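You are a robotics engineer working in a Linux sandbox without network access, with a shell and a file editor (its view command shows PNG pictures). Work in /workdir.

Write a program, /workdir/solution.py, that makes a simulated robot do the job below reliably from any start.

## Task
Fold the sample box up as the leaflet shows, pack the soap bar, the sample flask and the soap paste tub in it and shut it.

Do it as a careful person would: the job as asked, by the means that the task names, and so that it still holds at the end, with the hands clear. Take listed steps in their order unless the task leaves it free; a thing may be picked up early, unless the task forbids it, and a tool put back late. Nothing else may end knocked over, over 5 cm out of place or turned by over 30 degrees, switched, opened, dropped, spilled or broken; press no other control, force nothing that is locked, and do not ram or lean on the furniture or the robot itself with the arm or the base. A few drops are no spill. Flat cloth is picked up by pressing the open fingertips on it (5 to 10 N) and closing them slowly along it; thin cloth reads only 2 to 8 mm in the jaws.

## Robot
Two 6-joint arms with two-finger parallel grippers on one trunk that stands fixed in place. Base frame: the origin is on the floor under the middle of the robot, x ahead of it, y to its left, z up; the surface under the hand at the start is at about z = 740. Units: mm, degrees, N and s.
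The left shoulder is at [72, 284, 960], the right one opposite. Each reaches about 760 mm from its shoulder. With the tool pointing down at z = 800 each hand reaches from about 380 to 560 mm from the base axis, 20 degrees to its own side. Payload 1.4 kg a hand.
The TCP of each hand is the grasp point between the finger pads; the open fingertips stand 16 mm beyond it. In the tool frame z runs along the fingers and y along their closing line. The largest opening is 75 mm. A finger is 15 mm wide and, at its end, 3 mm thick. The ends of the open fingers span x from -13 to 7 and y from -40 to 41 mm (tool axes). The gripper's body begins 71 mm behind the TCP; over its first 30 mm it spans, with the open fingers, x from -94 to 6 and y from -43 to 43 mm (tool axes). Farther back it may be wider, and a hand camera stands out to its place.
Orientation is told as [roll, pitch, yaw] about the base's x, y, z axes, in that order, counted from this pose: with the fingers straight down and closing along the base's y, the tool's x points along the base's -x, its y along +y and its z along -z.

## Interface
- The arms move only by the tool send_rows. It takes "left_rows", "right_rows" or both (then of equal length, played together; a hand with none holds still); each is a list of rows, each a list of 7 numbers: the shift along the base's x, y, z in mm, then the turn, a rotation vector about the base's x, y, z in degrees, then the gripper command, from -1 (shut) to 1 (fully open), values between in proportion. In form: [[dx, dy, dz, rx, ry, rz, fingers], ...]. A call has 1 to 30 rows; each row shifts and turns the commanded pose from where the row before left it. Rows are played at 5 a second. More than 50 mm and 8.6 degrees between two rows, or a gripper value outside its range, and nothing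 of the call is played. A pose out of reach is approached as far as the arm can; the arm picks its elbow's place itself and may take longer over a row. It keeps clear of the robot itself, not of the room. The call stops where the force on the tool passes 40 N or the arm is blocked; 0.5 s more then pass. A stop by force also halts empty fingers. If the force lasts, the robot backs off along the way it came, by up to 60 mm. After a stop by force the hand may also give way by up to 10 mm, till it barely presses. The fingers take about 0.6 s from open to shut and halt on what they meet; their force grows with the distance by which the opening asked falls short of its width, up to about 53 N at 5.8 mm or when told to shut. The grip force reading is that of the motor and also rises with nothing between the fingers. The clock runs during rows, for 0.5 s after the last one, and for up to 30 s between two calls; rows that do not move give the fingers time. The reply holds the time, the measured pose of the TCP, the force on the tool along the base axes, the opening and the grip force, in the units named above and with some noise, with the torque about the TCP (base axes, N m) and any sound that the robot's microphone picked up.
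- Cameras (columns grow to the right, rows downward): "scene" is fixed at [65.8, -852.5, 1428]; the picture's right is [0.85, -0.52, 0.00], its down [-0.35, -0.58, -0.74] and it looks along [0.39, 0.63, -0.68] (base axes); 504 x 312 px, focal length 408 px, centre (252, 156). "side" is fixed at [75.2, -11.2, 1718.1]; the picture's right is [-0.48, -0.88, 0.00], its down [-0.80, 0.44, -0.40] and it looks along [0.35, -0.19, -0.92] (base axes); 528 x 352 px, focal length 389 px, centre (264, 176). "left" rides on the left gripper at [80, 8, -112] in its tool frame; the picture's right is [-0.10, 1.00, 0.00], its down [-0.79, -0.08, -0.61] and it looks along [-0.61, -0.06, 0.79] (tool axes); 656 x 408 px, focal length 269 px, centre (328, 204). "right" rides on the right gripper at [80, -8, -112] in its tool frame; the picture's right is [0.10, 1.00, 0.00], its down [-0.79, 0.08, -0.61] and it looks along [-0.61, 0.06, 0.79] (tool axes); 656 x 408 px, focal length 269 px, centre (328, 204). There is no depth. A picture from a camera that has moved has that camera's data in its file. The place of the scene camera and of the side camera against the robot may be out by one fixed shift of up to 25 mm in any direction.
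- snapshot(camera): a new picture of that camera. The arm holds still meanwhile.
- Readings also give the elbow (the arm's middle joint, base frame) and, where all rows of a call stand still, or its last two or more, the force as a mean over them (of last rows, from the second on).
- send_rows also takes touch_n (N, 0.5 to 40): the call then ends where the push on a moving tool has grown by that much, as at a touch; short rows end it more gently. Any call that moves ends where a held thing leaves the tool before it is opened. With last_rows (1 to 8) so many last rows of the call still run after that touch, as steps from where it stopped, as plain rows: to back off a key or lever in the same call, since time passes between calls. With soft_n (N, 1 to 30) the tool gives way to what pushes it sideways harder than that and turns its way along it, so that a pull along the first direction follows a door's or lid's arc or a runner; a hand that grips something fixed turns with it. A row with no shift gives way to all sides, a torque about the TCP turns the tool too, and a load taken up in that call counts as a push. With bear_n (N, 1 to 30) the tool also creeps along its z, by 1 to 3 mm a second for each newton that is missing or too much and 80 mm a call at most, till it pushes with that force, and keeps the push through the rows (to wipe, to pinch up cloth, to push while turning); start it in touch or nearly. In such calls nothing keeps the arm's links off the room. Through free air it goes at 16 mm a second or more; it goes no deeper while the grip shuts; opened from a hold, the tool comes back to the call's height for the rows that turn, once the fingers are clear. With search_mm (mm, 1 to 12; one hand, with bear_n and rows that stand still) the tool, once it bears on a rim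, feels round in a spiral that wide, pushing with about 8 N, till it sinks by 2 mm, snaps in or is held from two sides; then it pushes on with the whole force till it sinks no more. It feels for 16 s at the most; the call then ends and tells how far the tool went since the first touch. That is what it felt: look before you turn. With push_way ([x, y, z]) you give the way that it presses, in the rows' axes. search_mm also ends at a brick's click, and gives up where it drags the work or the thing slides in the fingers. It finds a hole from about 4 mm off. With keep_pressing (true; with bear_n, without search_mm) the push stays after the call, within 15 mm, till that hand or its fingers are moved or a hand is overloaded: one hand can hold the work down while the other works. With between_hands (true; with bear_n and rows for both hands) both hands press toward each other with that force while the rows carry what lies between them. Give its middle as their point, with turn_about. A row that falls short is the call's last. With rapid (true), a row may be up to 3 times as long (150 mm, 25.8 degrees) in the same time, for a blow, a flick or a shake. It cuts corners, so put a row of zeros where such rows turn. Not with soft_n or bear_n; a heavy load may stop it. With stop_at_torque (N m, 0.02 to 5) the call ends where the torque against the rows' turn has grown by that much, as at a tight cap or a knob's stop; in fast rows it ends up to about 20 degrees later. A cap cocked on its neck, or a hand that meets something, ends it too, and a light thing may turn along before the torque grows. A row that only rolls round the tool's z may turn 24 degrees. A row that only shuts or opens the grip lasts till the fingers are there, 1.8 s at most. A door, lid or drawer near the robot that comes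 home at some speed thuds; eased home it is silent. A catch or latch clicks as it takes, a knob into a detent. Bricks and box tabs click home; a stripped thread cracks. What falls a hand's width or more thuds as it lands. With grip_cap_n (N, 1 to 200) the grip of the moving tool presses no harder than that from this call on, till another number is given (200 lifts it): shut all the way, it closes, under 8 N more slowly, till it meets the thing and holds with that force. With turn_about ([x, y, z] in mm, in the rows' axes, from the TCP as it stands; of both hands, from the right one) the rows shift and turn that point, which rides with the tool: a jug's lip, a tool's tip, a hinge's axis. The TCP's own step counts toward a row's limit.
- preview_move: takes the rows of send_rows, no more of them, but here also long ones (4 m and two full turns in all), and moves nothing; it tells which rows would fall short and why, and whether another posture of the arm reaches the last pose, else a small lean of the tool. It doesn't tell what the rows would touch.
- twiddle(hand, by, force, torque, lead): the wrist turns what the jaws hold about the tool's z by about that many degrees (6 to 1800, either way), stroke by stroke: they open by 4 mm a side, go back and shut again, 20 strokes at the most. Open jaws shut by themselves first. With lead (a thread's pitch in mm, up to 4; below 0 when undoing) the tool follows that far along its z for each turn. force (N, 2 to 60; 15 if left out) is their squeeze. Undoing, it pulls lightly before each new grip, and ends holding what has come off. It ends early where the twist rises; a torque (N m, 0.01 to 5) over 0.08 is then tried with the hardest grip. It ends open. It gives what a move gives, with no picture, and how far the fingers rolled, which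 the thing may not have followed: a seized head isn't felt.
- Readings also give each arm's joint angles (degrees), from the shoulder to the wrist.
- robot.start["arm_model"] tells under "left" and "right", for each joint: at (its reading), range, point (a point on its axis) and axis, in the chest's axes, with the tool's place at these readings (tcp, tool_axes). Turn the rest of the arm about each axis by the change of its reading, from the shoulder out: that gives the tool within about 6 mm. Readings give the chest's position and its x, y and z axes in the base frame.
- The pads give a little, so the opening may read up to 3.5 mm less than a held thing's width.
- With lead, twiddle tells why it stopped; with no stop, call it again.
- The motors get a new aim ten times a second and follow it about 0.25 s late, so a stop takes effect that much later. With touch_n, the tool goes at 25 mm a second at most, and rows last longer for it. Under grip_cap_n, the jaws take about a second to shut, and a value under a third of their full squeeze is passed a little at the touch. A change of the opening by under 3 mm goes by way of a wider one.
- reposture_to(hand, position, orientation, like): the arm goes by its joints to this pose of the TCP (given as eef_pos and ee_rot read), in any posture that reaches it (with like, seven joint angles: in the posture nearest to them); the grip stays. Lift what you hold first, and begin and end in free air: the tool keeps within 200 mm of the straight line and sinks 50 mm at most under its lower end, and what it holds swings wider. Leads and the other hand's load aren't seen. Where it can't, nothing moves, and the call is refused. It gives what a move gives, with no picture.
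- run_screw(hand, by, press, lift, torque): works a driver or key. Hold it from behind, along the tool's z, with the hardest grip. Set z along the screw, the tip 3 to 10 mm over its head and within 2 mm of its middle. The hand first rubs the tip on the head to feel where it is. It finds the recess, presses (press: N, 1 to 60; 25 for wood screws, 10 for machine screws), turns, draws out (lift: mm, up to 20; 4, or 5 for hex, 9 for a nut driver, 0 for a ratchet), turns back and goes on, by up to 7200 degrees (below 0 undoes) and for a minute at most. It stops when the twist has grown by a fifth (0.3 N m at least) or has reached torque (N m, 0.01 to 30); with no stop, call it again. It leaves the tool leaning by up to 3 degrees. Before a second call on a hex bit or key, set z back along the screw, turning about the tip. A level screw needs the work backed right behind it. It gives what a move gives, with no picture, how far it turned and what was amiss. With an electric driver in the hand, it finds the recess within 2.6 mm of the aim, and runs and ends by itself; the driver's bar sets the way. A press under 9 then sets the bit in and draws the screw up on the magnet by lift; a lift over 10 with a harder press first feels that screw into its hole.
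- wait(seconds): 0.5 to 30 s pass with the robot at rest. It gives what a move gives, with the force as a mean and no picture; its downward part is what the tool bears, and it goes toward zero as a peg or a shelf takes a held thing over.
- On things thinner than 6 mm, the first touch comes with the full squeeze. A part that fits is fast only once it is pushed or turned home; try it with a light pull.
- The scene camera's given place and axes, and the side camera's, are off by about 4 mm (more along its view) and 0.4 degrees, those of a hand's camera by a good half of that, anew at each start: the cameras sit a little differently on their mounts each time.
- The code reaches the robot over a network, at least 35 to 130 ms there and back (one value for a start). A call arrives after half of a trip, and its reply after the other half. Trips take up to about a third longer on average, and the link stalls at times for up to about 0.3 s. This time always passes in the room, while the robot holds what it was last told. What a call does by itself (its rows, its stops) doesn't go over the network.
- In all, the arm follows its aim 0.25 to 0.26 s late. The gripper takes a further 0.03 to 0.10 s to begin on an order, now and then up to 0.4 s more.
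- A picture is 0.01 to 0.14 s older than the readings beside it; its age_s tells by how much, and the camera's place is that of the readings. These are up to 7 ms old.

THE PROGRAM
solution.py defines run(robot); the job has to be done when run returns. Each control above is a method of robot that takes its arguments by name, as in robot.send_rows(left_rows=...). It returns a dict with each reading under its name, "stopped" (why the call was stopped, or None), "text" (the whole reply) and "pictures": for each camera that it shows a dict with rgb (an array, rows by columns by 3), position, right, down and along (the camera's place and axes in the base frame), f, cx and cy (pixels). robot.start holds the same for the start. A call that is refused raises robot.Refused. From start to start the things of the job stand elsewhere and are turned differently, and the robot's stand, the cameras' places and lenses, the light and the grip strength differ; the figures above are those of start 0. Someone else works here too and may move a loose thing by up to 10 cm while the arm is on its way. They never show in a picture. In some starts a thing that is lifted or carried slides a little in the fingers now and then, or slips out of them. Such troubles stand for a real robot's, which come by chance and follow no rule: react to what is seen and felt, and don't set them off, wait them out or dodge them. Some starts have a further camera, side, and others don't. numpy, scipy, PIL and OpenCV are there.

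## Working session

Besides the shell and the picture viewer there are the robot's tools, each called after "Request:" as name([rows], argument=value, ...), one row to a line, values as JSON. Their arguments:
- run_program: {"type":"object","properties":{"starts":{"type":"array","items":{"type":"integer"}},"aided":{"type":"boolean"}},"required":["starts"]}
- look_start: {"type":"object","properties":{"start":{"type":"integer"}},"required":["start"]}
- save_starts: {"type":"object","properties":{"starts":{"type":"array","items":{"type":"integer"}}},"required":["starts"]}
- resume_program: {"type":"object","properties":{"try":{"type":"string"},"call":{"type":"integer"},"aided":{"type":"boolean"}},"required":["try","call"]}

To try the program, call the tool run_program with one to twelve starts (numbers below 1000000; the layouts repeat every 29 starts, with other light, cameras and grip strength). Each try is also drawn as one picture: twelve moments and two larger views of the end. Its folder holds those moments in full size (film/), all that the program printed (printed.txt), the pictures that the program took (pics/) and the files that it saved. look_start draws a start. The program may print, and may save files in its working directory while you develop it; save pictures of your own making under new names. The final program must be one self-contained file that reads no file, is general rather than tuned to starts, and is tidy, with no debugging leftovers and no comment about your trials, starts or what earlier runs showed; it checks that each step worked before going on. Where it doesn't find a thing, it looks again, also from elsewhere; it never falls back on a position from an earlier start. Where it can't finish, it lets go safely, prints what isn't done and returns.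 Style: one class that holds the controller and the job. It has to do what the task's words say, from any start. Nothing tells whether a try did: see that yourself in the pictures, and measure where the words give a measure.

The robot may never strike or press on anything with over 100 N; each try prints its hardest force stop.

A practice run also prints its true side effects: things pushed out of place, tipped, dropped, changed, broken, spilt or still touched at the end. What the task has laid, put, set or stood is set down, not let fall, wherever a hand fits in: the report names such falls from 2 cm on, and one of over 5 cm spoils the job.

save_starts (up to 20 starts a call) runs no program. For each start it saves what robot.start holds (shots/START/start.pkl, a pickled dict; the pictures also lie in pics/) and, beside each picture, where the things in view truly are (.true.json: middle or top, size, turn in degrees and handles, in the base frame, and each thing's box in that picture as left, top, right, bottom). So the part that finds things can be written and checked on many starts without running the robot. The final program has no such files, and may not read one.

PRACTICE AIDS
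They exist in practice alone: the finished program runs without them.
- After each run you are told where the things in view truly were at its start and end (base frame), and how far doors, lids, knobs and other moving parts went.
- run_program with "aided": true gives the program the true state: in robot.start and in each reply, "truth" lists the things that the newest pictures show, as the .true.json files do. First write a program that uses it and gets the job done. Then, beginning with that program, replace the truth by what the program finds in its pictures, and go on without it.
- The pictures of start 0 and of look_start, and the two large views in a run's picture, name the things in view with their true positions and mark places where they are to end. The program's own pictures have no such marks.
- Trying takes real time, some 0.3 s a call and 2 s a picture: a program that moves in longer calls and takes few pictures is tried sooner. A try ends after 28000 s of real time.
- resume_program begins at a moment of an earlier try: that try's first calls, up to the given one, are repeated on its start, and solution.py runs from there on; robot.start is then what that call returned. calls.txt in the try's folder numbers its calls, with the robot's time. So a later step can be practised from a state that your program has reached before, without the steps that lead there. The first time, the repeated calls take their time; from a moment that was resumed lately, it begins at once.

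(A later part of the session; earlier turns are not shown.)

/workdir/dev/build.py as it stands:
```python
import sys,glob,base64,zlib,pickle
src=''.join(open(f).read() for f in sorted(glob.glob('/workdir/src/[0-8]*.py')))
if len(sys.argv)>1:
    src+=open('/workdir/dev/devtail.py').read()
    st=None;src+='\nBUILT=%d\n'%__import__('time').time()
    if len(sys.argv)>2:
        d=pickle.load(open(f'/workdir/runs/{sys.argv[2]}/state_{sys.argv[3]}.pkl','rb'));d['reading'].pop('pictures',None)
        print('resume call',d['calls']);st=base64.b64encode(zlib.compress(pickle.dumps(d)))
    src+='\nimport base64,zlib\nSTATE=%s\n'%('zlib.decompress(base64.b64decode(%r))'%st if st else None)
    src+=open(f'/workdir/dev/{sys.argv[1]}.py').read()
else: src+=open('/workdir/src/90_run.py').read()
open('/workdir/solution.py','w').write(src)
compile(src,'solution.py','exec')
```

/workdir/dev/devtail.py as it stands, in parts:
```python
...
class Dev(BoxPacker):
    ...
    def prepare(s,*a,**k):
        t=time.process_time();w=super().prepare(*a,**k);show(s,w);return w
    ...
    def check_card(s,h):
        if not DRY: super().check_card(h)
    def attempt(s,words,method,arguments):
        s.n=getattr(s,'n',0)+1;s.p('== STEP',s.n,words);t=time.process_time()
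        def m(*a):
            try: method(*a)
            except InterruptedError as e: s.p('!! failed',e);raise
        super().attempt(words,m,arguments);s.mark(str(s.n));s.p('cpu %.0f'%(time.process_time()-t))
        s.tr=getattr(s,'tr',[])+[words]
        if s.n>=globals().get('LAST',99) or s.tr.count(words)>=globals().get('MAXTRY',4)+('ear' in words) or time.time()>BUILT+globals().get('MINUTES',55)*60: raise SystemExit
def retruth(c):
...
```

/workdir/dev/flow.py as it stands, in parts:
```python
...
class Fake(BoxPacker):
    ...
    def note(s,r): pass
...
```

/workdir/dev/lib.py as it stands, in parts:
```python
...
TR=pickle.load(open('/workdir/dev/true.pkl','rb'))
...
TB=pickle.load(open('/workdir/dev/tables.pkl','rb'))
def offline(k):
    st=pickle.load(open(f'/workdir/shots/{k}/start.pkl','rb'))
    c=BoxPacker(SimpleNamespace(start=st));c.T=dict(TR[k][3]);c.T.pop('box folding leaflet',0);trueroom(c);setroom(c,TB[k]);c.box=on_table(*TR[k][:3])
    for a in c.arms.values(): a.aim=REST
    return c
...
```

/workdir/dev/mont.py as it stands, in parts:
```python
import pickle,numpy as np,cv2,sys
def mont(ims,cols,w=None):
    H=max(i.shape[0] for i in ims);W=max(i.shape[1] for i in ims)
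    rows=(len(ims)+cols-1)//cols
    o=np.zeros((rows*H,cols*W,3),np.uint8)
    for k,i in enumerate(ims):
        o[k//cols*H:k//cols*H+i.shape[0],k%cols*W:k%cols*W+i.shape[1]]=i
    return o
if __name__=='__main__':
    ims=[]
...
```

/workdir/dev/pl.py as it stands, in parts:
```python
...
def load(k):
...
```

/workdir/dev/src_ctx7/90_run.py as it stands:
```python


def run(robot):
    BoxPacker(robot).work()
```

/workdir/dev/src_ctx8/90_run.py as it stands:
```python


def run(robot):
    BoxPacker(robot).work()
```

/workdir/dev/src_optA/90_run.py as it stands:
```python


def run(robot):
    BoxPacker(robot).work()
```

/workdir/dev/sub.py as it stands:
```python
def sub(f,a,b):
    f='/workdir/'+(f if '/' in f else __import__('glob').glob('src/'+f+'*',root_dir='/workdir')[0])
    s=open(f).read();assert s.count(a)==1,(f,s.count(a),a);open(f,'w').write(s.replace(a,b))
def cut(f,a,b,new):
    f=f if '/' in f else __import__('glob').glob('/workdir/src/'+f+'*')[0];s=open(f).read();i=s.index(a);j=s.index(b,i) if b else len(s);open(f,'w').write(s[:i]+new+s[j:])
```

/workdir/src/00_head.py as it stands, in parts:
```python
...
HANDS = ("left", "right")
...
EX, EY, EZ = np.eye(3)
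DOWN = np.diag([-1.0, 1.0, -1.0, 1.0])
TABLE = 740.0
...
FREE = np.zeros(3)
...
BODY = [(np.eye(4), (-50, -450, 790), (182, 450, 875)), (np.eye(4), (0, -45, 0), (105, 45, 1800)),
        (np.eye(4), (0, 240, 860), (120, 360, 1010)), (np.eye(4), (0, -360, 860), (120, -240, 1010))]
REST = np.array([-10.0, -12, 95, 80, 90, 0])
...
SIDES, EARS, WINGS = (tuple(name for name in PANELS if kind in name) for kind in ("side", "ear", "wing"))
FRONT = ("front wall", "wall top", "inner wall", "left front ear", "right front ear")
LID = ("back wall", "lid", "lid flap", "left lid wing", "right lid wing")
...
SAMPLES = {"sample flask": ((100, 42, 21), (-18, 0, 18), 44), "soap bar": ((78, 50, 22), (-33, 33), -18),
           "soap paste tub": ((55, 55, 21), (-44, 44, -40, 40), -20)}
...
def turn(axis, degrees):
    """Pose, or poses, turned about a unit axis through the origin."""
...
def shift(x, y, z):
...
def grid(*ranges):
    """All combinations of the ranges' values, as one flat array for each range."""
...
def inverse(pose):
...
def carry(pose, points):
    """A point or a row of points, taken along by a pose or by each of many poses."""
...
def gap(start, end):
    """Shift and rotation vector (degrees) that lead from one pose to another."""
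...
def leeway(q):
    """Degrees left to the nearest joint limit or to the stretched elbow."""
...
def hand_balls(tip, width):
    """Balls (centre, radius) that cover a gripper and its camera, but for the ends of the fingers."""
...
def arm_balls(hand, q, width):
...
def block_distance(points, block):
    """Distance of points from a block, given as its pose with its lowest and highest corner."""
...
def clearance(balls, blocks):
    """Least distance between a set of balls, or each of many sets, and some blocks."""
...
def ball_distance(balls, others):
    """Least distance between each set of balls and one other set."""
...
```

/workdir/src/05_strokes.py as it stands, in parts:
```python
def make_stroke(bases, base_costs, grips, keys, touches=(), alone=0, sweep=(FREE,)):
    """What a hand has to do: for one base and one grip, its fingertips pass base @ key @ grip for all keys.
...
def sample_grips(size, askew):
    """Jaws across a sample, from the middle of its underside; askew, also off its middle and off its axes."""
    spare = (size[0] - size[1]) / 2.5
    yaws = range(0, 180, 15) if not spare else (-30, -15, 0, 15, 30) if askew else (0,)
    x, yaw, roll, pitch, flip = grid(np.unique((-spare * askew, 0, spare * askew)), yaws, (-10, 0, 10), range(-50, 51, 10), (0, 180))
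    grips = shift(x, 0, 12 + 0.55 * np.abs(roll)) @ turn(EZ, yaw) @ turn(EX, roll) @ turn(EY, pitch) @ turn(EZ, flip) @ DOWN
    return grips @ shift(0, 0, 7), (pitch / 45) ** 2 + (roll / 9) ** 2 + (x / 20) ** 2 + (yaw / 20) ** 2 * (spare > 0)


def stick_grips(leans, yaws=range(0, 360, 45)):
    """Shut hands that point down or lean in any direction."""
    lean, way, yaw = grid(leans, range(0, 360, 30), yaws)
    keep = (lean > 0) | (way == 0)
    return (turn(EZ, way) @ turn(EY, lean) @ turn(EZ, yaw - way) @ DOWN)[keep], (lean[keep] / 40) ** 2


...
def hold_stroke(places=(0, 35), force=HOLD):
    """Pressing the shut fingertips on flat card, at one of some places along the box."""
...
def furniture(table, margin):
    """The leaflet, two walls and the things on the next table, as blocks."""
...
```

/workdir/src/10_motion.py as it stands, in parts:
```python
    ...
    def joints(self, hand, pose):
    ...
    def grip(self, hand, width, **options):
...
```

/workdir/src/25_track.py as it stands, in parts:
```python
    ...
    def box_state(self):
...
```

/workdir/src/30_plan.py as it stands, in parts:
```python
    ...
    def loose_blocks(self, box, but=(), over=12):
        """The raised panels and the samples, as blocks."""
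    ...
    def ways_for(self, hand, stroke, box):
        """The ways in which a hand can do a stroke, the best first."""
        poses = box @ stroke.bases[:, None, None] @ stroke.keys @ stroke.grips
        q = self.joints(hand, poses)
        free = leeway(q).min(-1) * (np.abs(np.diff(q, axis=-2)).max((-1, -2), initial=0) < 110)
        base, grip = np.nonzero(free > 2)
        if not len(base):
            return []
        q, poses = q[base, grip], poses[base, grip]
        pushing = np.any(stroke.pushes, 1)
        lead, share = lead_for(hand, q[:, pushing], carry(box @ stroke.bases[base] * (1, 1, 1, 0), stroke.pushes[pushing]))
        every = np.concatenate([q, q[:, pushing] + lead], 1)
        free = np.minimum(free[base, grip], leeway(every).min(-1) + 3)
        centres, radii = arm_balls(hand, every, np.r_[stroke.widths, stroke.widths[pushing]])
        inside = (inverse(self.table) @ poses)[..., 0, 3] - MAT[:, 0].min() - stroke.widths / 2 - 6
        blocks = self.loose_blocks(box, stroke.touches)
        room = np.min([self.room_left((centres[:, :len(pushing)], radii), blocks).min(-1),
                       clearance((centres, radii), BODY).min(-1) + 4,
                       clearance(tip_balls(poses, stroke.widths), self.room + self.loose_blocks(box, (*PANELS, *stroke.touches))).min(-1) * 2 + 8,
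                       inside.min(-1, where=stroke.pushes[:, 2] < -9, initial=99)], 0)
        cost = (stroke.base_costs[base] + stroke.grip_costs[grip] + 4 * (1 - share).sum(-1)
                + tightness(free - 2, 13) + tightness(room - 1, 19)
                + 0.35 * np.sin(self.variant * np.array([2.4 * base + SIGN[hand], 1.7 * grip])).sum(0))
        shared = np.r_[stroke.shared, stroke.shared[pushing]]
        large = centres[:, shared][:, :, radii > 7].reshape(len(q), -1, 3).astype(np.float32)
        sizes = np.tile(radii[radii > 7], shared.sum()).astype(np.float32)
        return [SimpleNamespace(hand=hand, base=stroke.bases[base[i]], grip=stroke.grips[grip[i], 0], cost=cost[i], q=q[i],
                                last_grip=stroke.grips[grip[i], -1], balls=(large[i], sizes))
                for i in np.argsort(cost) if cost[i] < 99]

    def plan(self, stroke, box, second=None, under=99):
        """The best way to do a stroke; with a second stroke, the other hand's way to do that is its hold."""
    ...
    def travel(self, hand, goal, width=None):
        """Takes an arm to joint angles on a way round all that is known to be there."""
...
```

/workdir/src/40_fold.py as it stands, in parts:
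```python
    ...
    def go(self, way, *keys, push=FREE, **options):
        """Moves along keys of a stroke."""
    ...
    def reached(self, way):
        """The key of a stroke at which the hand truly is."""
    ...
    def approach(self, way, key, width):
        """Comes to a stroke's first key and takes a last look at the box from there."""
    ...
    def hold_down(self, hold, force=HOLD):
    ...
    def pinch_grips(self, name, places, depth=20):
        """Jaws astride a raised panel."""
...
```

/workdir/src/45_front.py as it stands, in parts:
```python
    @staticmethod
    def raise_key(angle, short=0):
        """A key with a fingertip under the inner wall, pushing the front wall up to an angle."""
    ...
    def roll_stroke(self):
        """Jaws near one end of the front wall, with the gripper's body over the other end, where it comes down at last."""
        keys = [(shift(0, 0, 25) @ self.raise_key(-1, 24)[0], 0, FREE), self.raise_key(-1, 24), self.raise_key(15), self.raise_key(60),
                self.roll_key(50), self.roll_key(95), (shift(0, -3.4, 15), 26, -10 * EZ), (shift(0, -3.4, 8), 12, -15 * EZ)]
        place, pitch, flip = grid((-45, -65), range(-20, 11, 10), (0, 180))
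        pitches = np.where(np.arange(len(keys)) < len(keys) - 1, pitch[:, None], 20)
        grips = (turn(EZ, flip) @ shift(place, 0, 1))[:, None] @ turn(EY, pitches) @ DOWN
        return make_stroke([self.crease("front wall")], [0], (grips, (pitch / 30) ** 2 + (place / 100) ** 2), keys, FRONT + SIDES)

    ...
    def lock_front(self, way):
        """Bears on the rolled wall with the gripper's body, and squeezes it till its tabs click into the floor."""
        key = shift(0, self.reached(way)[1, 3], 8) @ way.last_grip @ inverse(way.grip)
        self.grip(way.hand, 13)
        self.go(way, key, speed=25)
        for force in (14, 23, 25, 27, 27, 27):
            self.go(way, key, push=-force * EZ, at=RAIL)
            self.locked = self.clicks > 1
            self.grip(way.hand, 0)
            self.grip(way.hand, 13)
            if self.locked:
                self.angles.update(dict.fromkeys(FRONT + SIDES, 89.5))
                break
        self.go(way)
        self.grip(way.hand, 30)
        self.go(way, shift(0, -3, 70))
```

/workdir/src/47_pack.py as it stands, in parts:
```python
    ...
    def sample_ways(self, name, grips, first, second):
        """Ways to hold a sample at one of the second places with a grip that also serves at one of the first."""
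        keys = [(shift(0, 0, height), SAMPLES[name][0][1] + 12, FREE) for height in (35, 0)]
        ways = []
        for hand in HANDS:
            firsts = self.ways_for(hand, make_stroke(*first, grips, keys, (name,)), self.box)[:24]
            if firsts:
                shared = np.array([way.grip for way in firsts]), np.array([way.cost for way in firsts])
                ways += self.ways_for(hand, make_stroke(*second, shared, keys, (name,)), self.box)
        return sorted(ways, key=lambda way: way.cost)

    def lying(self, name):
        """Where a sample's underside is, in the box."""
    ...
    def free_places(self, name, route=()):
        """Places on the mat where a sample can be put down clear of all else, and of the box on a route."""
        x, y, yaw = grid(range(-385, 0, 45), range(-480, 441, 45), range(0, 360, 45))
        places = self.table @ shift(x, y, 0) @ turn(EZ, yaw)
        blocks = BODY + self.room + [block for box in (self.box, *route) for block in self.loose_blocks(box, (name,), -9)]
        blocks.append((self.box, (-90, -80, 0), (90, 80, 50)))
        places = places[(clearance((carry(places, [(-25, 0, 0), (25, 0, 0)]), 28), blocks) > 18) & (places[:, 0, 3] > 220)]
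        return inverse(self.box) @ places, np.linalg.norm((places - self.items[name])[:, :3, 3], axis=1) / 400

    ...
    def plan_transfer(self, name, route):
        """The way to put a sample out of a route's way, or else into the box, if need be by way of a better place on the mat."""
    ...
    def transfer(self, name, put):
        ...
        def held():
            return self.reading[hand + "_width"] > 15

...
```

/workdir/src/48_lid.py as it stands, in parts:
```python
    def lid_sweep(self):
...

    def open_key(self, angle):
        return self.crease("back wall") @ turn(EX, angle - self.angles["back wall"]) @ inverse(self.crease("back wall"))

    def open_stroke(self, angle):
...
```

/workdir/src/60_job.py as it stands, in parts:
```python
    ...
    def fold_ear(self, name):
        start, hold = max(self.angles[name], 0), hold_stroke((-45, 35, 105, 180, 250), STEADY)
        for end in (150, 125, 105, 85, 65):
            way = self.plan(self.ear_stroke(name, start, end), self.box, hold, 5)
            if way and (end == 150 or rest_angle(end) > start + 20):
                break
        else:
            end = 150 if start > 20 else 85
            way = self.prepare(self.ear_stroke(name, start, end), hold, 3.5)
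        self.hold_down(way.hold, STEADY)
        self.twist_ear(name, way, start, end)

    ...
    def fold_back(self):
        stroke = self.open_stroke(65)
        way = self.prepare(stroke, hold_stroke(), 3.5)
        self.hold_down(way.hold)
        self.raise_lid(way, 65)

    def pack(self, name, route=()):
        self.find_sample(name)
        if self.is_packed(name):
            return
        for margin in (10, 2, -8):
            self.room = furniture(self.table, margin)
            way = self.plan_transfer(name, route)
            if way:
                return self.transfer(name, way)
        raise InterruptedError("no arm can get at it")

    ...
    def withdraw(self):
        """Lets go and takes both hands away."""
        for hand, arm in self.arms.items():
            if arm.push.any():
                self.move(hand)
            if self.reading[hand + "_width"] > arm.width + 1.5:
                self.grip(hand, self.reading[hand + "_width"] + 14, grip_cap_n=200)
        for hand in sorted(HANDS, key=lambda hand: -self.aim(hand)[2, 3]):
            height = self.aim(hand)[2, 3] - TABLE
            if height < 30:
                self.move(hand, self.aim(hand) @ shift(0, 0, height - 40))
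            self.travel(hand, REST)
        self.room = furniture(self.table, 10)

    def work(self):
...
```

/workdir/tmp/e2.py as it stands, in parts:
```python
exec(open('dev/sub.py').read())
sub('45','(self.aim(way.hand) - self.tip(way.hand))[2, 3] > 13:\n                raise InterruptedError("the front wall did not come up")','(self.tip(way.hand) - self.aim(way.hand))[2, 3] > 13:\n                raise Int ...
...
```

```bash
cd /workdir; tail -n +26 tmp/flow.txt | sed 's/>([-0-9,]*)/>/g' | cut -c1-520; cat > tmp/c.py <<'E'
exec(open('dev/lib.py').read())
for k,place in ((1,(-295,-240,-10)),(7,(-315,-150,-10)),(2,(-335,-210,70)),(0,(-255,-60,20))):
    c=offline(k);c.box=c.table@shift(*place[:2],0)@turn(EZ,place[2]);c.angles.update(dict.fromkeys(FRONT+SIDES+EARS,89.5));c.angles.update(dict.fromkeys(WINGS,96));c.angles['lid flap']=60;c.items={}
    w=c.plan(c.open_stroke(65),c.box,hold_stroke());w0=c.plan(c.open_stroke(65),c.box)
    print(k,c.box_state()[:3],w.hand,'tot %.1f hold %.1f alone %.1f'%(w.cost,w.hold.cost,w0.cost),'apart',ball_distance((w.hold.balls[0][None],w.hold.balls[1]),w.balls),'lee',leeway(w.q),leeway(w.hold.q),w.grip[:3,2],w.grip[:3,3],w.hold.grip[:3,2]);print(w.q.round())
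E
python3 tmp/c.py
```

```text
25 (48) 59s | Rs l0.3 | Ls l0.9 | Lfe | Rfe | Rfe | Lbe > r2.9 | Lbe r0.5 > r2.9 | Rbe | Rbe > l3.5 | iw > r3.5 | fold_front > r4.9 | Lw > l2.8 | Lw l2.8 | Rw > l0.9 | Rw l0.9 | flap > l2.3 | fold_back r0.2 > r5.7 | ask r0.8 | bar r2.0 | tub FAIL no arm can get at it
26 (90) 70s | Ls l0.4 | Rs l2.0 | Lfe > r3.4 | Lfe | Lfe > r1.6 | Rfe | Rfe | Lbe l0.6 > r3.8 | Lbe > r2.2 | Rbe | Rbe > l2.6 | iw l0.8 > l3.5 | fold_front > l4.6 | Lw > l3.9 | Lw > l1.5 | Rw > r2.5 | Rw r2.5 | flap l0.8 > l3.4 | fold_back > l4.3 | ask l0.3 | bar l2.3 | tub l1.0 | shut_box r3.2Traceback (most recent call last):
  File "/workdir/tmp/c.py", line 5, in <module>
    print(k,c.box_state()[:3],w.hand,'tot %.1f hold %.1f alone %.1f'%(w.cost,w.hold.cost,w0.cost),'apart',ball_distance((w.hold.balls[0][None],w.hold.balls[1]),w.balls),'lee',leeway(w.q),leeway(w.hold.q),w.grip[:3,2],w.grip[:3,3],w.hold.grip[:3,2]);print(w.q.round())
                              ^^^^^^
AttributeError: 'NoneType' object has no attribute 'hand'
```

```bash
cd /workdir; sed -i "s/WINGS,96/WINGS,90.8/;s/\['lid flap'\]=60/['lid flap']=60.2/" tmp/c.py; python3 tmp/c.py; sed -i "s/WINGS,90.8/WINGS,96/" tmp/c.py; cat >> tmp/c.py <<'E'
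E
python3 - <<'E'
exec(open('/workdir/dev/lib.py').read())
c=offline(1);c.box=c.table@shift(-295,-240,0)@turn(EZ,-10);c.angles.update(dict.fromkeys(FRONT+SIDES+EARS,89.5));c.angles.update(dict.fromkeys(WINGS,96));c.angles['lid flap']=60;c.items={}
s=c.open_stroke(65);print([clearance((carry(c.box,s.sweep),0),[b]).round() for b in BODY+c.room],c.box_state()[:3],[len(c.ways_for(h,s,c.box)) for h in HANDS],[len(c.ways_for(h,hold_stroke(),c.box)) for h in HANDS])
E
```

```text
1 [436.1 -25.8  36. ] right tot 6.9 hold 1.1 alone 1.9 apart [22.] lee [ 6.5  6.5 21.6 16.1 25.9] [23.6] [-0.   0.2 -1. ] [-86.7 222.   21.4] [-0.2 -0.3 -0.9]
[[ 57.  39.  95.  43.  80. 112.]
 [ 57.  43.  96.  38.  80. 112.]
 [ 41.  37. 105.  34.  48.  96.]
 [ 26.  56.  89.  69.  18.  55.]
 [ 38.  34. 102.  44.  47.  92.]]
7 [424.1 -40.   36. ] right tot 6.7 hold 1.1 alone 2.7 apart [26.1] lee [ 6.1  6.1 22.2 16.8 26.8] [24.5] [-0.   0.2 -1. ] [-86.7 222.   21.4] [-0.2 -0.3 -0.9]
[[ 58.  36. 101.  40.  80. 112.]
 [ 58.  40. 102.  35.  80. 112.]
 [ 41.  35. 110.  32.  48.  96.]
 [ 25.  54.  94.  69.  19.  52.]
 [ 37.  31. 107.  42.  47.  91.]]
2 [431.  248.6 160. ] left tot 4.8 hold 3.8 alone 0.4 apart [43.] lee [10.4 10.4 26.2 14.8 24. ] [9.3] [-0.  -0.3 -0.9] [-86.7 192.   22.3] [-0.  -0.6 -0.8]
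[[ 37.  54.  65.  67. 109. 108.]
 [ 37.  56.  67.  62. 109. 108.]
 [ 20.  46.  76.  56.  78.  91.]
 [  4.  59.  62.  73.  47.  69.]
 [ 18.  44.  72.  64.  77.  88.]]
0 [ 384.3 -185.7   20. ] right tot 3.5 hold 1.1 alone 0.0 apart [34.7] lee [ 9.2  9.2 22.  15.1 25.8] [16.4] [ 0.   0.2 -1. ] [ 86.7 222.   21.4] [ 0.2 -0.3 -0.9]
[[ 39.  48.  80.  49.  81. 109.]
 [ 39.  51.  81.  44.  81. 109.]
 [ 24.  46.  90.  40.  48.  96.]
 [ 11.  63.  73.  72.  17.  60.]
 [ 21.  42.  87.  49.  48.  92.]]
[np.float64(17.0), np.float64(139.0), np.float64(118.0), np.float64(300.0), np.float64(66.0), np.float64(66.0), np.float64(251.0), np.float64(463.0), np.float64(343.0)] [436.1 -25.8  36. ] [0, 2] [221, 213]
```

```bash
cd /workdir; cat > tmp/e3.py <<'E'
exec(open('dev/sub.py').read())
sub('30','last_grip=stroke.grips[grip[i], -1], ','keys=stroke.keys @ stroke.grips[grip[i]] @ inverse(stroke.grips[grip[i], 0]), ')
sub('45','(shift(0, -3.4, 8), 12, -15 * EZ)]','(shift(0, -3.4, 8), 12, -15 * EZ),\n                (shift(0, -3.4, 66), 30, FREE)]')
sub('45','< len(keys) - 1,','< len(keys) - 2,')
sub('45','key = shift(0, self.reached(way)[1, 3], 8) @ way.last_grip @ inverse(way.grip)','key = shift(0, self.reached(way)[1, 3] + 3.4, 0) @ way.keys[-2]')
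sub('45','self.go(way, shift(0, -3, 70))','self.go(way, way.keys[-1])')
cut('48','    def open_key','    @staticmethod\n    def lid_key','''    def open_stroke(self):
        """Jaws on a wing that take the lid up and half way back; the wing pivots between the pads as far as the hand lags."""
        angles, crease = np.array([0, 0, 16, 32, 48, 67, 48, 32, 32]), self.crease("back wall")
        poses = crease @ turn(EX, angles - self.angles["back wall"]) @ inverse(crease) @ shift(0, 0, np.r_[30, np.zeros(7), 40])
        grips, costs = (np.concatenate(part) for part in zip(*(self.pinch_grips(name, (-15, 15)) for name in WINGS)))
        lags = np.array([[0], [0.3], [0.6]])
        pivots = shift(0, 0, -10) @ turn(EY, (-lags * np.sign(grips[:, 0, 1]))[..., None] * angles) @ shift(0, 0, 10)
        grips, costs = np.concatenate(grips[:, None] @ pivots), np.concatenate(costs / 2 + lags)
        blocks = self.loose_blocks(self.box, (*WINGS, *SAMPLES), -9)
        clear = ((clearance(hand_balls(self.box @ grips, 30), blocks) > 5) & (grips[..., 2, 2] < -0.72)).all(1)
        return make_stroke([np.eye(4)], [0], (grips[clear], costs[clear]), [(pose, 30, FREE) for pose in poses], LID, sweep=self.lid_sweep())

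    def raise_lid(self, way):
        self.approach(way, way.keys[0], 30)
        self.go(way, np.eye(4), speed=40)
        self.grip(way.hand, 0, grip_cap_n=16)
        self.check_card(way.hand)
        self.go(way, *way.keys[2:6], push=1.8 * EZ)
        self.note(self.robot.wait(seconds=10))
        self.go(way, *way.keys[6:8])
        self.grip(way.hand, 30, grip_cap_n=200)
        self.go(way, way.keys[8])
        self.angles["back wall"] = 22

''')
sub('60','''        stroke = self.open_stroke(65)
        way = self.prepare(stroke, hold_stroke(), 3.5)
        self.hold_down(way.hold)
        self.raise_lid(way, 65)''','''        way = self.prepare(self.open_stroke(), hold_stroke(), 3.5)
        self.hold_down(way.hold)
        self.raise_lid(way)''')
sub('60','self.box, hold, 5)','self.box, hold, 5.3)')
sub('60','end), hold, 3.5)','end), hold, 3.8)')
E
python3 tmp/e3.py; sed -i "s/open_stroke(65)/open_stroke()/g;s/;print(w.q.round())//" tmp/c.py; python3 tmp/c.py
cat > tmp/d.py <<'E'
exec(open('dev/lib.py').read())
for k,n in ((19,'sample flask'),(25,'soap paste tub')):
    c=offline(k);print(k,[(m,gap(np.eye(4),c.items[m])[[0,1,5]],gap(np.eye(4),inverse(c.table)@c.items[m])[[0,1,5]]) for m in c.items],TB[k])
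    c.box,c.angles,c.items=pickle.load(open(f'tmp/fail{k}.pkl','rb'))
    print(c.box_state()[:3],gap(np.eye(4),c.items[n])[[0,1,5]])
E
python3 tmp/d.py; grep -o "^[0-9]* \|\(ask\|bar\|tub\) [lr][4-9][.0-9]*" tmp/flow.txt | tr '\n' ' '
```

```text
19 [('soap bar', array([526., -97., -21.]), array([-383.3, -266.9,  -66. ])), ('sample flask', array([ 717.,   26., -179.]), array([-161.2, -315. ,  136. ])), ('soap paste tub', array([593.,  -3., 114.]), array([-269.4, -247.8,   69. ]))] [608.3 362.7  45. ]
[463.3  90.5  45. ] [ 717.   26. -179.]
25 [('soap bar', array([539., -21., 101.]), array([-275.5, -286.1,   53. ])), ('sample flask', array([ 592., -128.,   33.]), array([-319.6, -397.1,  -15. ])), ('soap paste tub', array([ 706.,  205., -121.]), array([   4.2, -259. , -169. ]))] [510.8 375.2  48. ]
[447.1  35.5  38. ] [ 706.  205. -121.]
0  1  2  3  4  5  6  ask l5.5 tub r5.6 7  8  tub l4.6 9  ask r5.4 tub r4.7 10  11  ask l5.6 bar r6.7 12  13  14  ask l5.1 15  16  bar l4.6 17  18  19  20  ask l5.0 21  22  23  24  25  26  27  Traceback (most recent call last):
  File "/workdir/tmp/c.py", line 5, in <module>
    print(k,c.box_state()[:3],w.hand,'tot %.1f hold %.1f alone %.1f'%(w.cost,w.hold.cost,w0.cost),'apart',ball_distance((w.hold.balls[0][None],w.hold.balls[1]),w.balls),'lee',leeway(w.q),leeway(w.hold.q),w.grip[:3,2],w.grip[:3,3],w.hold.grip[:3,2])
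                              ^^^^^^
AttributeError: 'NoneType' object has no attribute 'hand'
```

```bash
cd /workdir; python3 - <<'E'
from PIL import Image
import glob
ims=[Image.open(sorted(glob.glob(f'shots/{k}/pics/*scene*.png'))[0]) for k in (19,25)]
o=Image.new('RGB',(sum(i.width for i in ims),max(i.height for i in ims)));x=0
for i in ims:o.paste(i,(x,0));x+=i.width
o.save('tmp/a.png')
E
```

```text
(no output)
```

View /workdir/tmp/a.png

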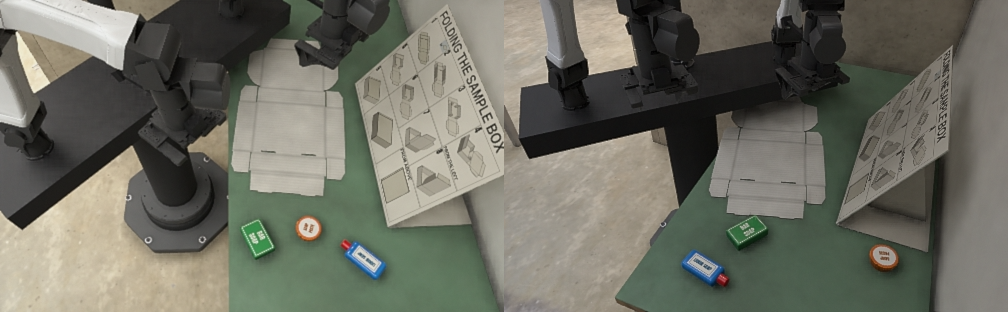

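```bash
cd /workdir; cat > tmp/e4.py <<'E'
exec(open('dev/sub.py').read())
cut('05','    spare = (size[0] - size[1])','def stick_grips','''    oblong, offsets = size[0] > size[1], np.linspace(-1, 1, 5) * (size[0] / 2 - 13) * askew
    yaws = range(0, 180, 15) if not oblong else (-30, -15, 0, 15, 30) if askew else (0,)
    pitches = np.outer((-1, 1), (0, 10, 20, 30, 40, 45, 50))
    x, yaw, roll, pitch, flip = grid(np.unique(offsets), yaws, (-10, -5, 0, 5, 10), np.unique(pitches), (0, 180))
    grips = turn(EZ, yaw * (1 - oblong)) @ shift(x, 0, 12 + 0.55 * np.abs(roll)) @ turn(EZ, yaw * oblong)
    grips = grips @ turn(EX, roll) @ turn(EY, pitch) @ turn(EZ, flip) @ DOWN @ shift(0, 0, 7)
    return grips, (pitch / 45) ** 2 + (roll / 9) ** 2 + (4.5 * x / size[0]) ** 2 + (yaw / 20) ** 2 * oblong


''')
E
python3 tmp/e4.py; cat > tmp/d.py <<'E'
exec(open('dev/lib.py').read())
for k,n in ((19,'sample flask'),(25,'soap paste tub')):
    c=offline(k)
    c.box,c.angles,c.items=pickle.load(open(f'tmp/fail{k}.pkl','rb'))
    for m in (10,2,-8):
        c.room=furniture(c.table,m);t=time.time();w=c.plan_transfer(n,())
        print(k,m,time.time()-t,w and (w.hand,w.cost,w.grip[:3,2],w.grip[:3,3],w.grip[:3,1],leeway(c.joints(w.hand,c.box@c.lying(n)@w.grip))))
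D=sorted((round(min(np.hypot(P[0,3]-60,P[1,3]-300*s) for s in (1,-1))),k,n[-3:]) for k in range(29) for n,P in offline(k).items.items())
print(D[-12:])
c=offline(1);c.box=c.table@shift(-295,-240,0)@turn(EZ,-10);c.angles.update(dict.fromkeys(FRONT+SIDES+EARS,89.5));c.angles.update(dict.fromkeys(WINGS,96));c.angles['lid flap']=60;c.items={}
s=c.open_stroke();print(s.grips.shape,[len(c.ways_for(h,s,c.box)) for h in HANDS])
g=s.grips[(s.grips[:,0,0,3]<0)&(s.grips[:,0,1,3]>207)]
print([(int(np.sign(x[0,0,1])),*np.degrees(np.arcsin(x[[0,5],1,2])).round().tolist()) for x in g])
E
python3 tmp/d.py
```

```text
19 10 1.195065975189209 ('left', np.float64(11.326698021594474), array([-0.8, -0.1, -0.6]), array([31.6, -0.6, 13.1]), array([ 0.3, -1. , -0.2]), np.float64(3.347378403719537))
19 2 1.1433124542236328 ('left', np.float64(11.326698021594474), array([-0.8, -0.1, -0.6]), array([31.6, -0.6, 13.1]), array([ 0.3, -1. , -0.2]), np.float64(3.347378403719537))
19 -8 1.2623331546783447 ('left', np.float64(11.326698021594474), array([-0.8, -0.1, -0.6]), array([31.6, -0.6, 13.1]), array([ 0.3, -1. , -0.2]), np.float64(3.347378403719537))
25 10 12.75967288017273 None
25 2 12.903657674789429 None
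25 -8 12.429251432418823 ('left', np.float64(11.391053599834752), array([-0.5,  0.6, -0.7]), array([-10.5,  16.4,  12.6]), array([-0.9, -0.5,  0.2]), np.float64(4.788642533770808))
[(641, 18, 'tub'), (644, 27, 'bar'), (645, 7, 'ask'), (649, 24, 'tub'), (653, 13, 'tub'), (653, 25, 'tub'), (684, 9, 'tub'), (689, 20, 'ask'), (692, 6, 'tub'), (692, 14, 'ask'), (696, 11, 'ask'), (712, 19, 'ask')]
(116, 9, 4, 4) [0, 17]
[(1, 40.0, 40.0), (-1, 30.0, 30.0), (1, 30.0, 30.0), (-1, 20.0, 20.0), (1, 20.0, 20.0), (-1, 10.0, 10.0), (1, 10.0, 10.0), (-1, 0.0, 0.0), (1, 0.0, 0.0), (-1, -10.0, -10.0), (1, -10.0, -10.0), (-1, -20.0, -20.0), (1, -20.0, -20.0), (-1, -30.0, -30.0), (1, -30.0, -30.0), (1, -40.0, -40.0), (1, 40.0, 20.0), (-1, 30.0, 10.0), (1, 30.0, 10.0), (-1, 20.0, -0.0), (1, 20.0, -0.0), (-1, 10.0, -10.0), (1, 10.0, -10.0), (-1, 0.0, -20.0), (1, 0.0, -20.0), (1, -10.0, -30.0), (1, -20.0, -40.0), (1, 40.0, -0.0), (-1, 30.0, -10.0), (1, 30.0, -10.0), (-1, 20.0, -20.0), (1, 20.0, -20.0), (1, 10.0, -30.0), (1, 0.0, -40.0)]
```

```bash
cd /workdir; cat > tmp/e5.py <<'E'
exec(open('dev/sub.py').read())
sub('05','''    return grips, (pitch / 45) ** 2 + (roll / 9) ** 2 + (4.5 * x / size[0]) ** 2 + (yaw / 20) ** 2 * oblong
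''','''    firm = np.linalg.norm(grips[:, :2, 3], axis=1) < size[0] / 2 - (9 if oblong else 16)
    return grips[firm], ((pitch / 45) ** 2 + (roll / 9) ** 2 + (4.5 * x / size[0]) ** 2 + (yaw / 20) ** 2 * oblong)[firm]
''')
sub('47','"_width"] > 15','"_width"] > 12')
E
python3 tmp/e5.py; python3 tmp/d.py | head -6; (python3 dev/flow.py 1 7 16 24 8 13 10 17 > tmp/flow.txt 2>&1 ) ; sed 's/>([-0-9,]*)/>/g' tmp/flow.txt | cut -c1-520
```

```text
19 10 1.2049899101257324 ('left', np.float64(11.326698021594474), array([-0.8, -0.1, -0.6]), array([31.6, -0.6, 13.1]), array([ 0.3, -1. , -0.2]), np.float64(3.347378403719537))
19 2 1.141650676727295 ('left', np.float64(11.326698021594474), array([-0.8, -0.1, -0.6]), array([31.6, -0.6, 13.1]), array([ 0.3, -1. , -0.2]), np.float64(3.347378403719537))
19 -8 1.2752697467803955 ('left', np.float64(11.326698021594474), array([-0.8, -0.1, -0.6]), array([31.6, -0.6, 13.1]), array([ 0.3, -1. , -0.2]), np.float64(3.347378403719537))
25 10 12.854403257369995 None
25 2 12.825257062911987 None
25 -8 12.480661153793335 None
1 (46) 62s | Ls l0.6 | Rs l1.1 | Lfe | Rfe | Rfe | Lbe r0.9 > l4.2 | Lbe | Lbe | Rbe | Rbe > l3.8 | iw r3.9 | fold_front > r4.5 | Lw > l1.9 | Lw l1.9 | Rw > l0.9 | Rw l0.9 | flap > l1.8 | fold_back > r4.5 | ask r0.2 | bar r1.6 | bar r-0.4 | tub l1.9 | shut_box l2.3
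7 (46) 43s | Rs l0.3 | Ls > l1.0 | Lfe | Rfe | Rfe | Lbe | Lbe | Rbe | Rbe | iw > r3.5 | fold_front > r3.9 | Lw > l3.3 | Lw > l1.9 | Rw l2.5 | Rw l2.5 | flap > l1.6 | fold_back > r4.2 | ask r1.7 | bar r0.7 | tub r2.8 | shut_box > l2.8
16 (45) 43s | Rs l0.3 | Ls > l1.0 | Lfe | Rfe | Rfe | Lbe | Lbe | Rbe | Rbe | iw > r3.5 | fold_front > r3.9 | Lw > l3.8 | Lw > l1.9 | Rw l2.3 | Rw l2.3 | flap > l1.5 | fold_back > r3.4 | ask r1.2 | bar r2.9 | bar r-0.4 | tub r1.1 | shut_box l2.1
24 (45) 80s | Rs l0.3 | Ls > l0.8 | Lfe | Rfe | Rfe | Lbe > r2.8 | Lbe | Rbe | Rbe > l2.0 | iw r4.1 | fold_front > r4.6 | Lw > l2.7 | Lw l2.7 | Rw l0.3 | Rw l0.3 | flap l2.0 > l1.3 | fold_back r0.9 l0.9 > r4.8 | ask r0.9 | bar r0.5 | tub l1.1 | tub l-0.2 | tub r2.9 | shut_box > l2.6
8 (44) 77s | Rs l1.1 | Ls > l2.2 | Lfe | Lfe > r2.0 | Rfe | Rfe | Lbe r0.7 > l4.6 | Lbe | Rbe | Rbe > l1.5 | iw r0.3 > r3.5 | fold_front r3.9 | Lw > l1.9 | Lw l1.9 | Rw > l0.9 | Rw l0.9 | flap r1.1 > l3.2 | fold_back r0.2 > r4.1 | ask r0.8 | bar r0.5 | tub l9.4 | tub l0.9 | shut_box > l2.4
13 (46) 44s | Rs l0.3 | Ls > l1.3 | Lfe | Rfe | Rfe | Lbe | Lbe | Rbe | Rbe | iw > r3.5 | fold_front > r3.3 | Lw > l2.4 | Lw l2.4 | Rw l0.4 | Rw l0.4 | flap > l2.7 | fold_back r2.1 > r3.6 | ask r0.2 | bar r1.5 | tub r2.4 | shut_box > l4.0
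10 (0) 53s | Rs l0.4 | Ls l1.2 | Lfe | Rfe | Rfe | Lbe > l2.3 | Lbe | Rbe | iw > l3.5 | fold_front > r5.5 | Lw l1.6 | Lw l1.6 | Rw l0.8 | Rw l0.8 | flap l0.4 | fold_back l3.2 | ask r0.6 | ask l0.6 | bar l0.5 | tub r1.3 | tub l1.2 | shut_box > l4.2
17 (2) 32s | Rs l1.4 | Ls > l1.8 | Lfe | Lfe | Rfe > r1.1 | Rfe | Lbe | Rbe | iw > l3.5 | fold_front > r4.9 | Lw l1.0 | Lw l1.0 | Rw l1.0 | Rw l1.0 | flap l0.4 | fold_back l2.8 | ask r1.1 | ask l0.5 | bar l0.7 | tub l2.1 | shut_box > l4.4
The box is folded, packed and shut.
The box is folded, packed and shut.
The box is folded, packed and shut.
The box is folded, packed and shut.
The box is folded, packed and shut.
The box is folded, packed and shut.
The box is folded, packed and shut.
The box is folded, packed and shut.
```

```bash
cd /workdir; cat > tmp/d.py <<'E'
exec(open('dev/lib.py').read())
k,n=25,'soap paste tub'
c=offline(k)
c.box,c.angles,c.items=pickle.load(open(f'tmp/fail{k}.pkl','rb'))
c.room=furniture(c.table,0)
G,C=sample_grips(SAMPLES[n][0],True)
for yaw in (0,5,10):
  P=c.box@c.lying(n)@turn(EZ,yaw)@G;q=c.joints('left',P);q2=c.joints('left',shift(0,0,35)@P);ok=np.minimum(leeway(q),leeway(q2))>2
  cen,r=arm_balls('left',q[ok],67)
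  d=np.min([block_distance(cen,b)-r for b in c.room],0);t=(cen[...,2]-r).min(-1)-TABLE
  for i in np.argsort(-d.min(1)+99*(t<1))[:4]: print(yaw,'room %.0f ball %d table %.0f'%(d[i].min(),d[i].argmin(),t[i]),carry(inverse(c.table),cen[i,d[i].argmin()]),r[d[i].argmin()],q[ok][i],P[ok][i][:3,2],C[ok][i].round(1))
print(TR[25][3].get('box folding leaflet'))
E
python3 tmp/d.py
```

```text
0 room -8 ball 25 table 29 [ -21.4 -229.6  126.3] 30.0 [ 9.4 78.5 34.8 27.  95.4  6.4] [ 0.6 -0.  -0.8] 0.8
0 room -9 ball 18 table 29 [  -5.5 -199.1   81.4] 14.0 [ 9.5 74.8 42.2 23.2 95.4  6.5] [ 0.6 -0.  -0.8] 1.1
0 room -10 ball 25 table 20 [ -27.9 -222.1  122.5] 30.0 [ 9.6 71.8 51.2 12.3 96.1  6.1] [ 0.7 -0.  -0.7] 1.0
0 room -10 ball 17 table 20 [ -33.5 -215.6   77.3] 14.0 [ 9.7 69.5 55.9  9.9 96.1  6.2] [ 0.7 -0.  -0.7] 1.4
5 room -6 ball 29 table 28 [ -74.3 -135.8   57.4] 22.0 [ 9.4 77.3 36.7 25.8 92.8 -4.4] [ 0.6 -0.1 -0.8] 1.1
5 room -8 ball 17 table 28 [ -27.6 -217.9   83.9] 14.0 [ 9.4 73.9 43.7 22.2 92.8 -4.4] [ 0.6 -0.1 -0.8] 1.5
5 room -9 ball 18 table 29 [  -5.5 -205.2   81.4] 14.0 [10.  79.6 32.3 28.9 99.  10.9] [ 0.6  0.  -0.8] 0.8
5 room -10 ball 18 table 20 [  -9.7 -201.1   77.3] 14.0 [ 10.4  72.5  49.7  13.7 100.1  10.3] [ 0.7  0.  -0.7] 1.0
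10 room -8 ball 18 table 28 [  -1.  -208.    86.7] 14.0 [10.1 78.3 34.7 27.2 96.5 -0.1] [ 0.6 -0.  -0.8] 1.1
10 room -8 ball 18 table 23 [  -4.2 -203.    82.5] 14.0 [10.1 71.5 51.3 12.3 96.5 -0.6] [ 0.7 -0.  -0.7] 1.3
10 room -10 ball 25 table 28 [ -19.8 -226.7  128.7] 30.0 [ 9.4 77.6 36.1 26.7 98.  17.3] [ 0.6  0.  -0.8] 1.1
10 room -11 ball 25 table 29 [ -18.7 -227.5  126.3] 30.0 [ 8.7 78.  35.9 26.2 91.7  2.1] [ 0.6 -0.1 -0.8] 0.8
{'name': 'box folding leaflet', 'centre': [509.0, 385.0, 873.0], 'size': [420.0, 193.0, 265.0], 'yaw': -45.0, 'tilt': 0, 'foot_top_z': [740.0, 1005.0], 'box': [323, 23, 656, 408]}
```

```bash
cd /workdir; cat > tmp/e6.py <<'E'
exec(open('dev/sub.py').read())
sub('47','''(name,)), self.box)[:24]
            if firsts:
''','''(name,)), self.box)
            if firsts := firsts[:12] + firsts[12::len(firsts) // 24 + 1]:
''')
sub('47','BODY + self.room + [block','BODY + furniture(self.table, 10) + [block')
sub('05','(-10, -5, 0, 5, 10), np.unique(pitches)','range(-10, 11, 10 - 5 * askew), np.unique(pitches)')
sub('05','(0, 10, 20, 30, 40, 45, 50))','(0, 10, 20, 30, 40, 45 * askew, 50))')
sub('60','''        for margin in (10, 2, -8):
            self.room = furniture(self.table, margin)
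            way = self.plan_transfer(name, route)
''','''        for margin in (10, -3, -20):
            self.room = furniture(self.table, margin)
            way = self.plan_transfer(name, route)
            self.room = furniture(self.table, 10)
''')
sub('60','''            self.travel(hand, REST)
        self.room = furniture(self.table, 10)
''','''            self.travel(hand, REST)
''')
E
python3 tmp/e6.py; (python3 dev/flow.py 25 19 8 24 11 6 > tmp/flow.txt 2>&1 ) ; sed 's/>([-0-9,]*)/>/g;s/|.*| flap/flap/' tmp/flow.txt | cut -c1-520
```

```text
25 (48) 70s flap > r2.5 | fold_back l4.1 | ask r0.9 | bar r2.9 | tub l4.3 | tub l0.4 | shut_box r1.3
19 (45) 52s flap > r3.8 | fold_back > l3.8 | ask l9.1 | ask l0.3 | bar r1.9 | bar l0.8 | tub r2.5 | shut_box > r3.9
8 (44) 68s flap r1.1 > l3.2 | fold_back r0.2 > r4.1 | ask r0.9 | bar r0.5 | tub l6.4 | tub l1.4 | shut_box > l2.4
24 (45) 57s flap l2.0 > l1.3 | fold_back r0.9 l0.9 > r4.8 | ask r0.9 | bar r0.5 | tub l1.1 | shut_box > l2.6
11 (46) 55s flap > r3.6 | fold_back > l3.4 | ask l5.0 | ask l0.4 | bar r6.4 | bar r3.5 | tub r4.7 | tub l0.7 | shut_box r1.7
6 (46) 64s flap l1.6 | fold_back > r3.8 | ask l6.2 | ask l1.0 | bar r1.8 | tub r4.9 | tub r-0.1 | shut_box > l3.3
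The box is folded, packed and shut.
The box is folded, packed and shut.
The box is folded, packed and shut.
The box is folded, packed and shut.
The box is folded, packed and shut.
The box is folded, packed and shut.
```

```bash
cd /workdir; cp -r src dev/src_ctx9a; sed -i "s/'MINUTES',55/'MINUTES',60/" dev/devtail.py; python3 dev/build.py all
```

```text
(no output)
```

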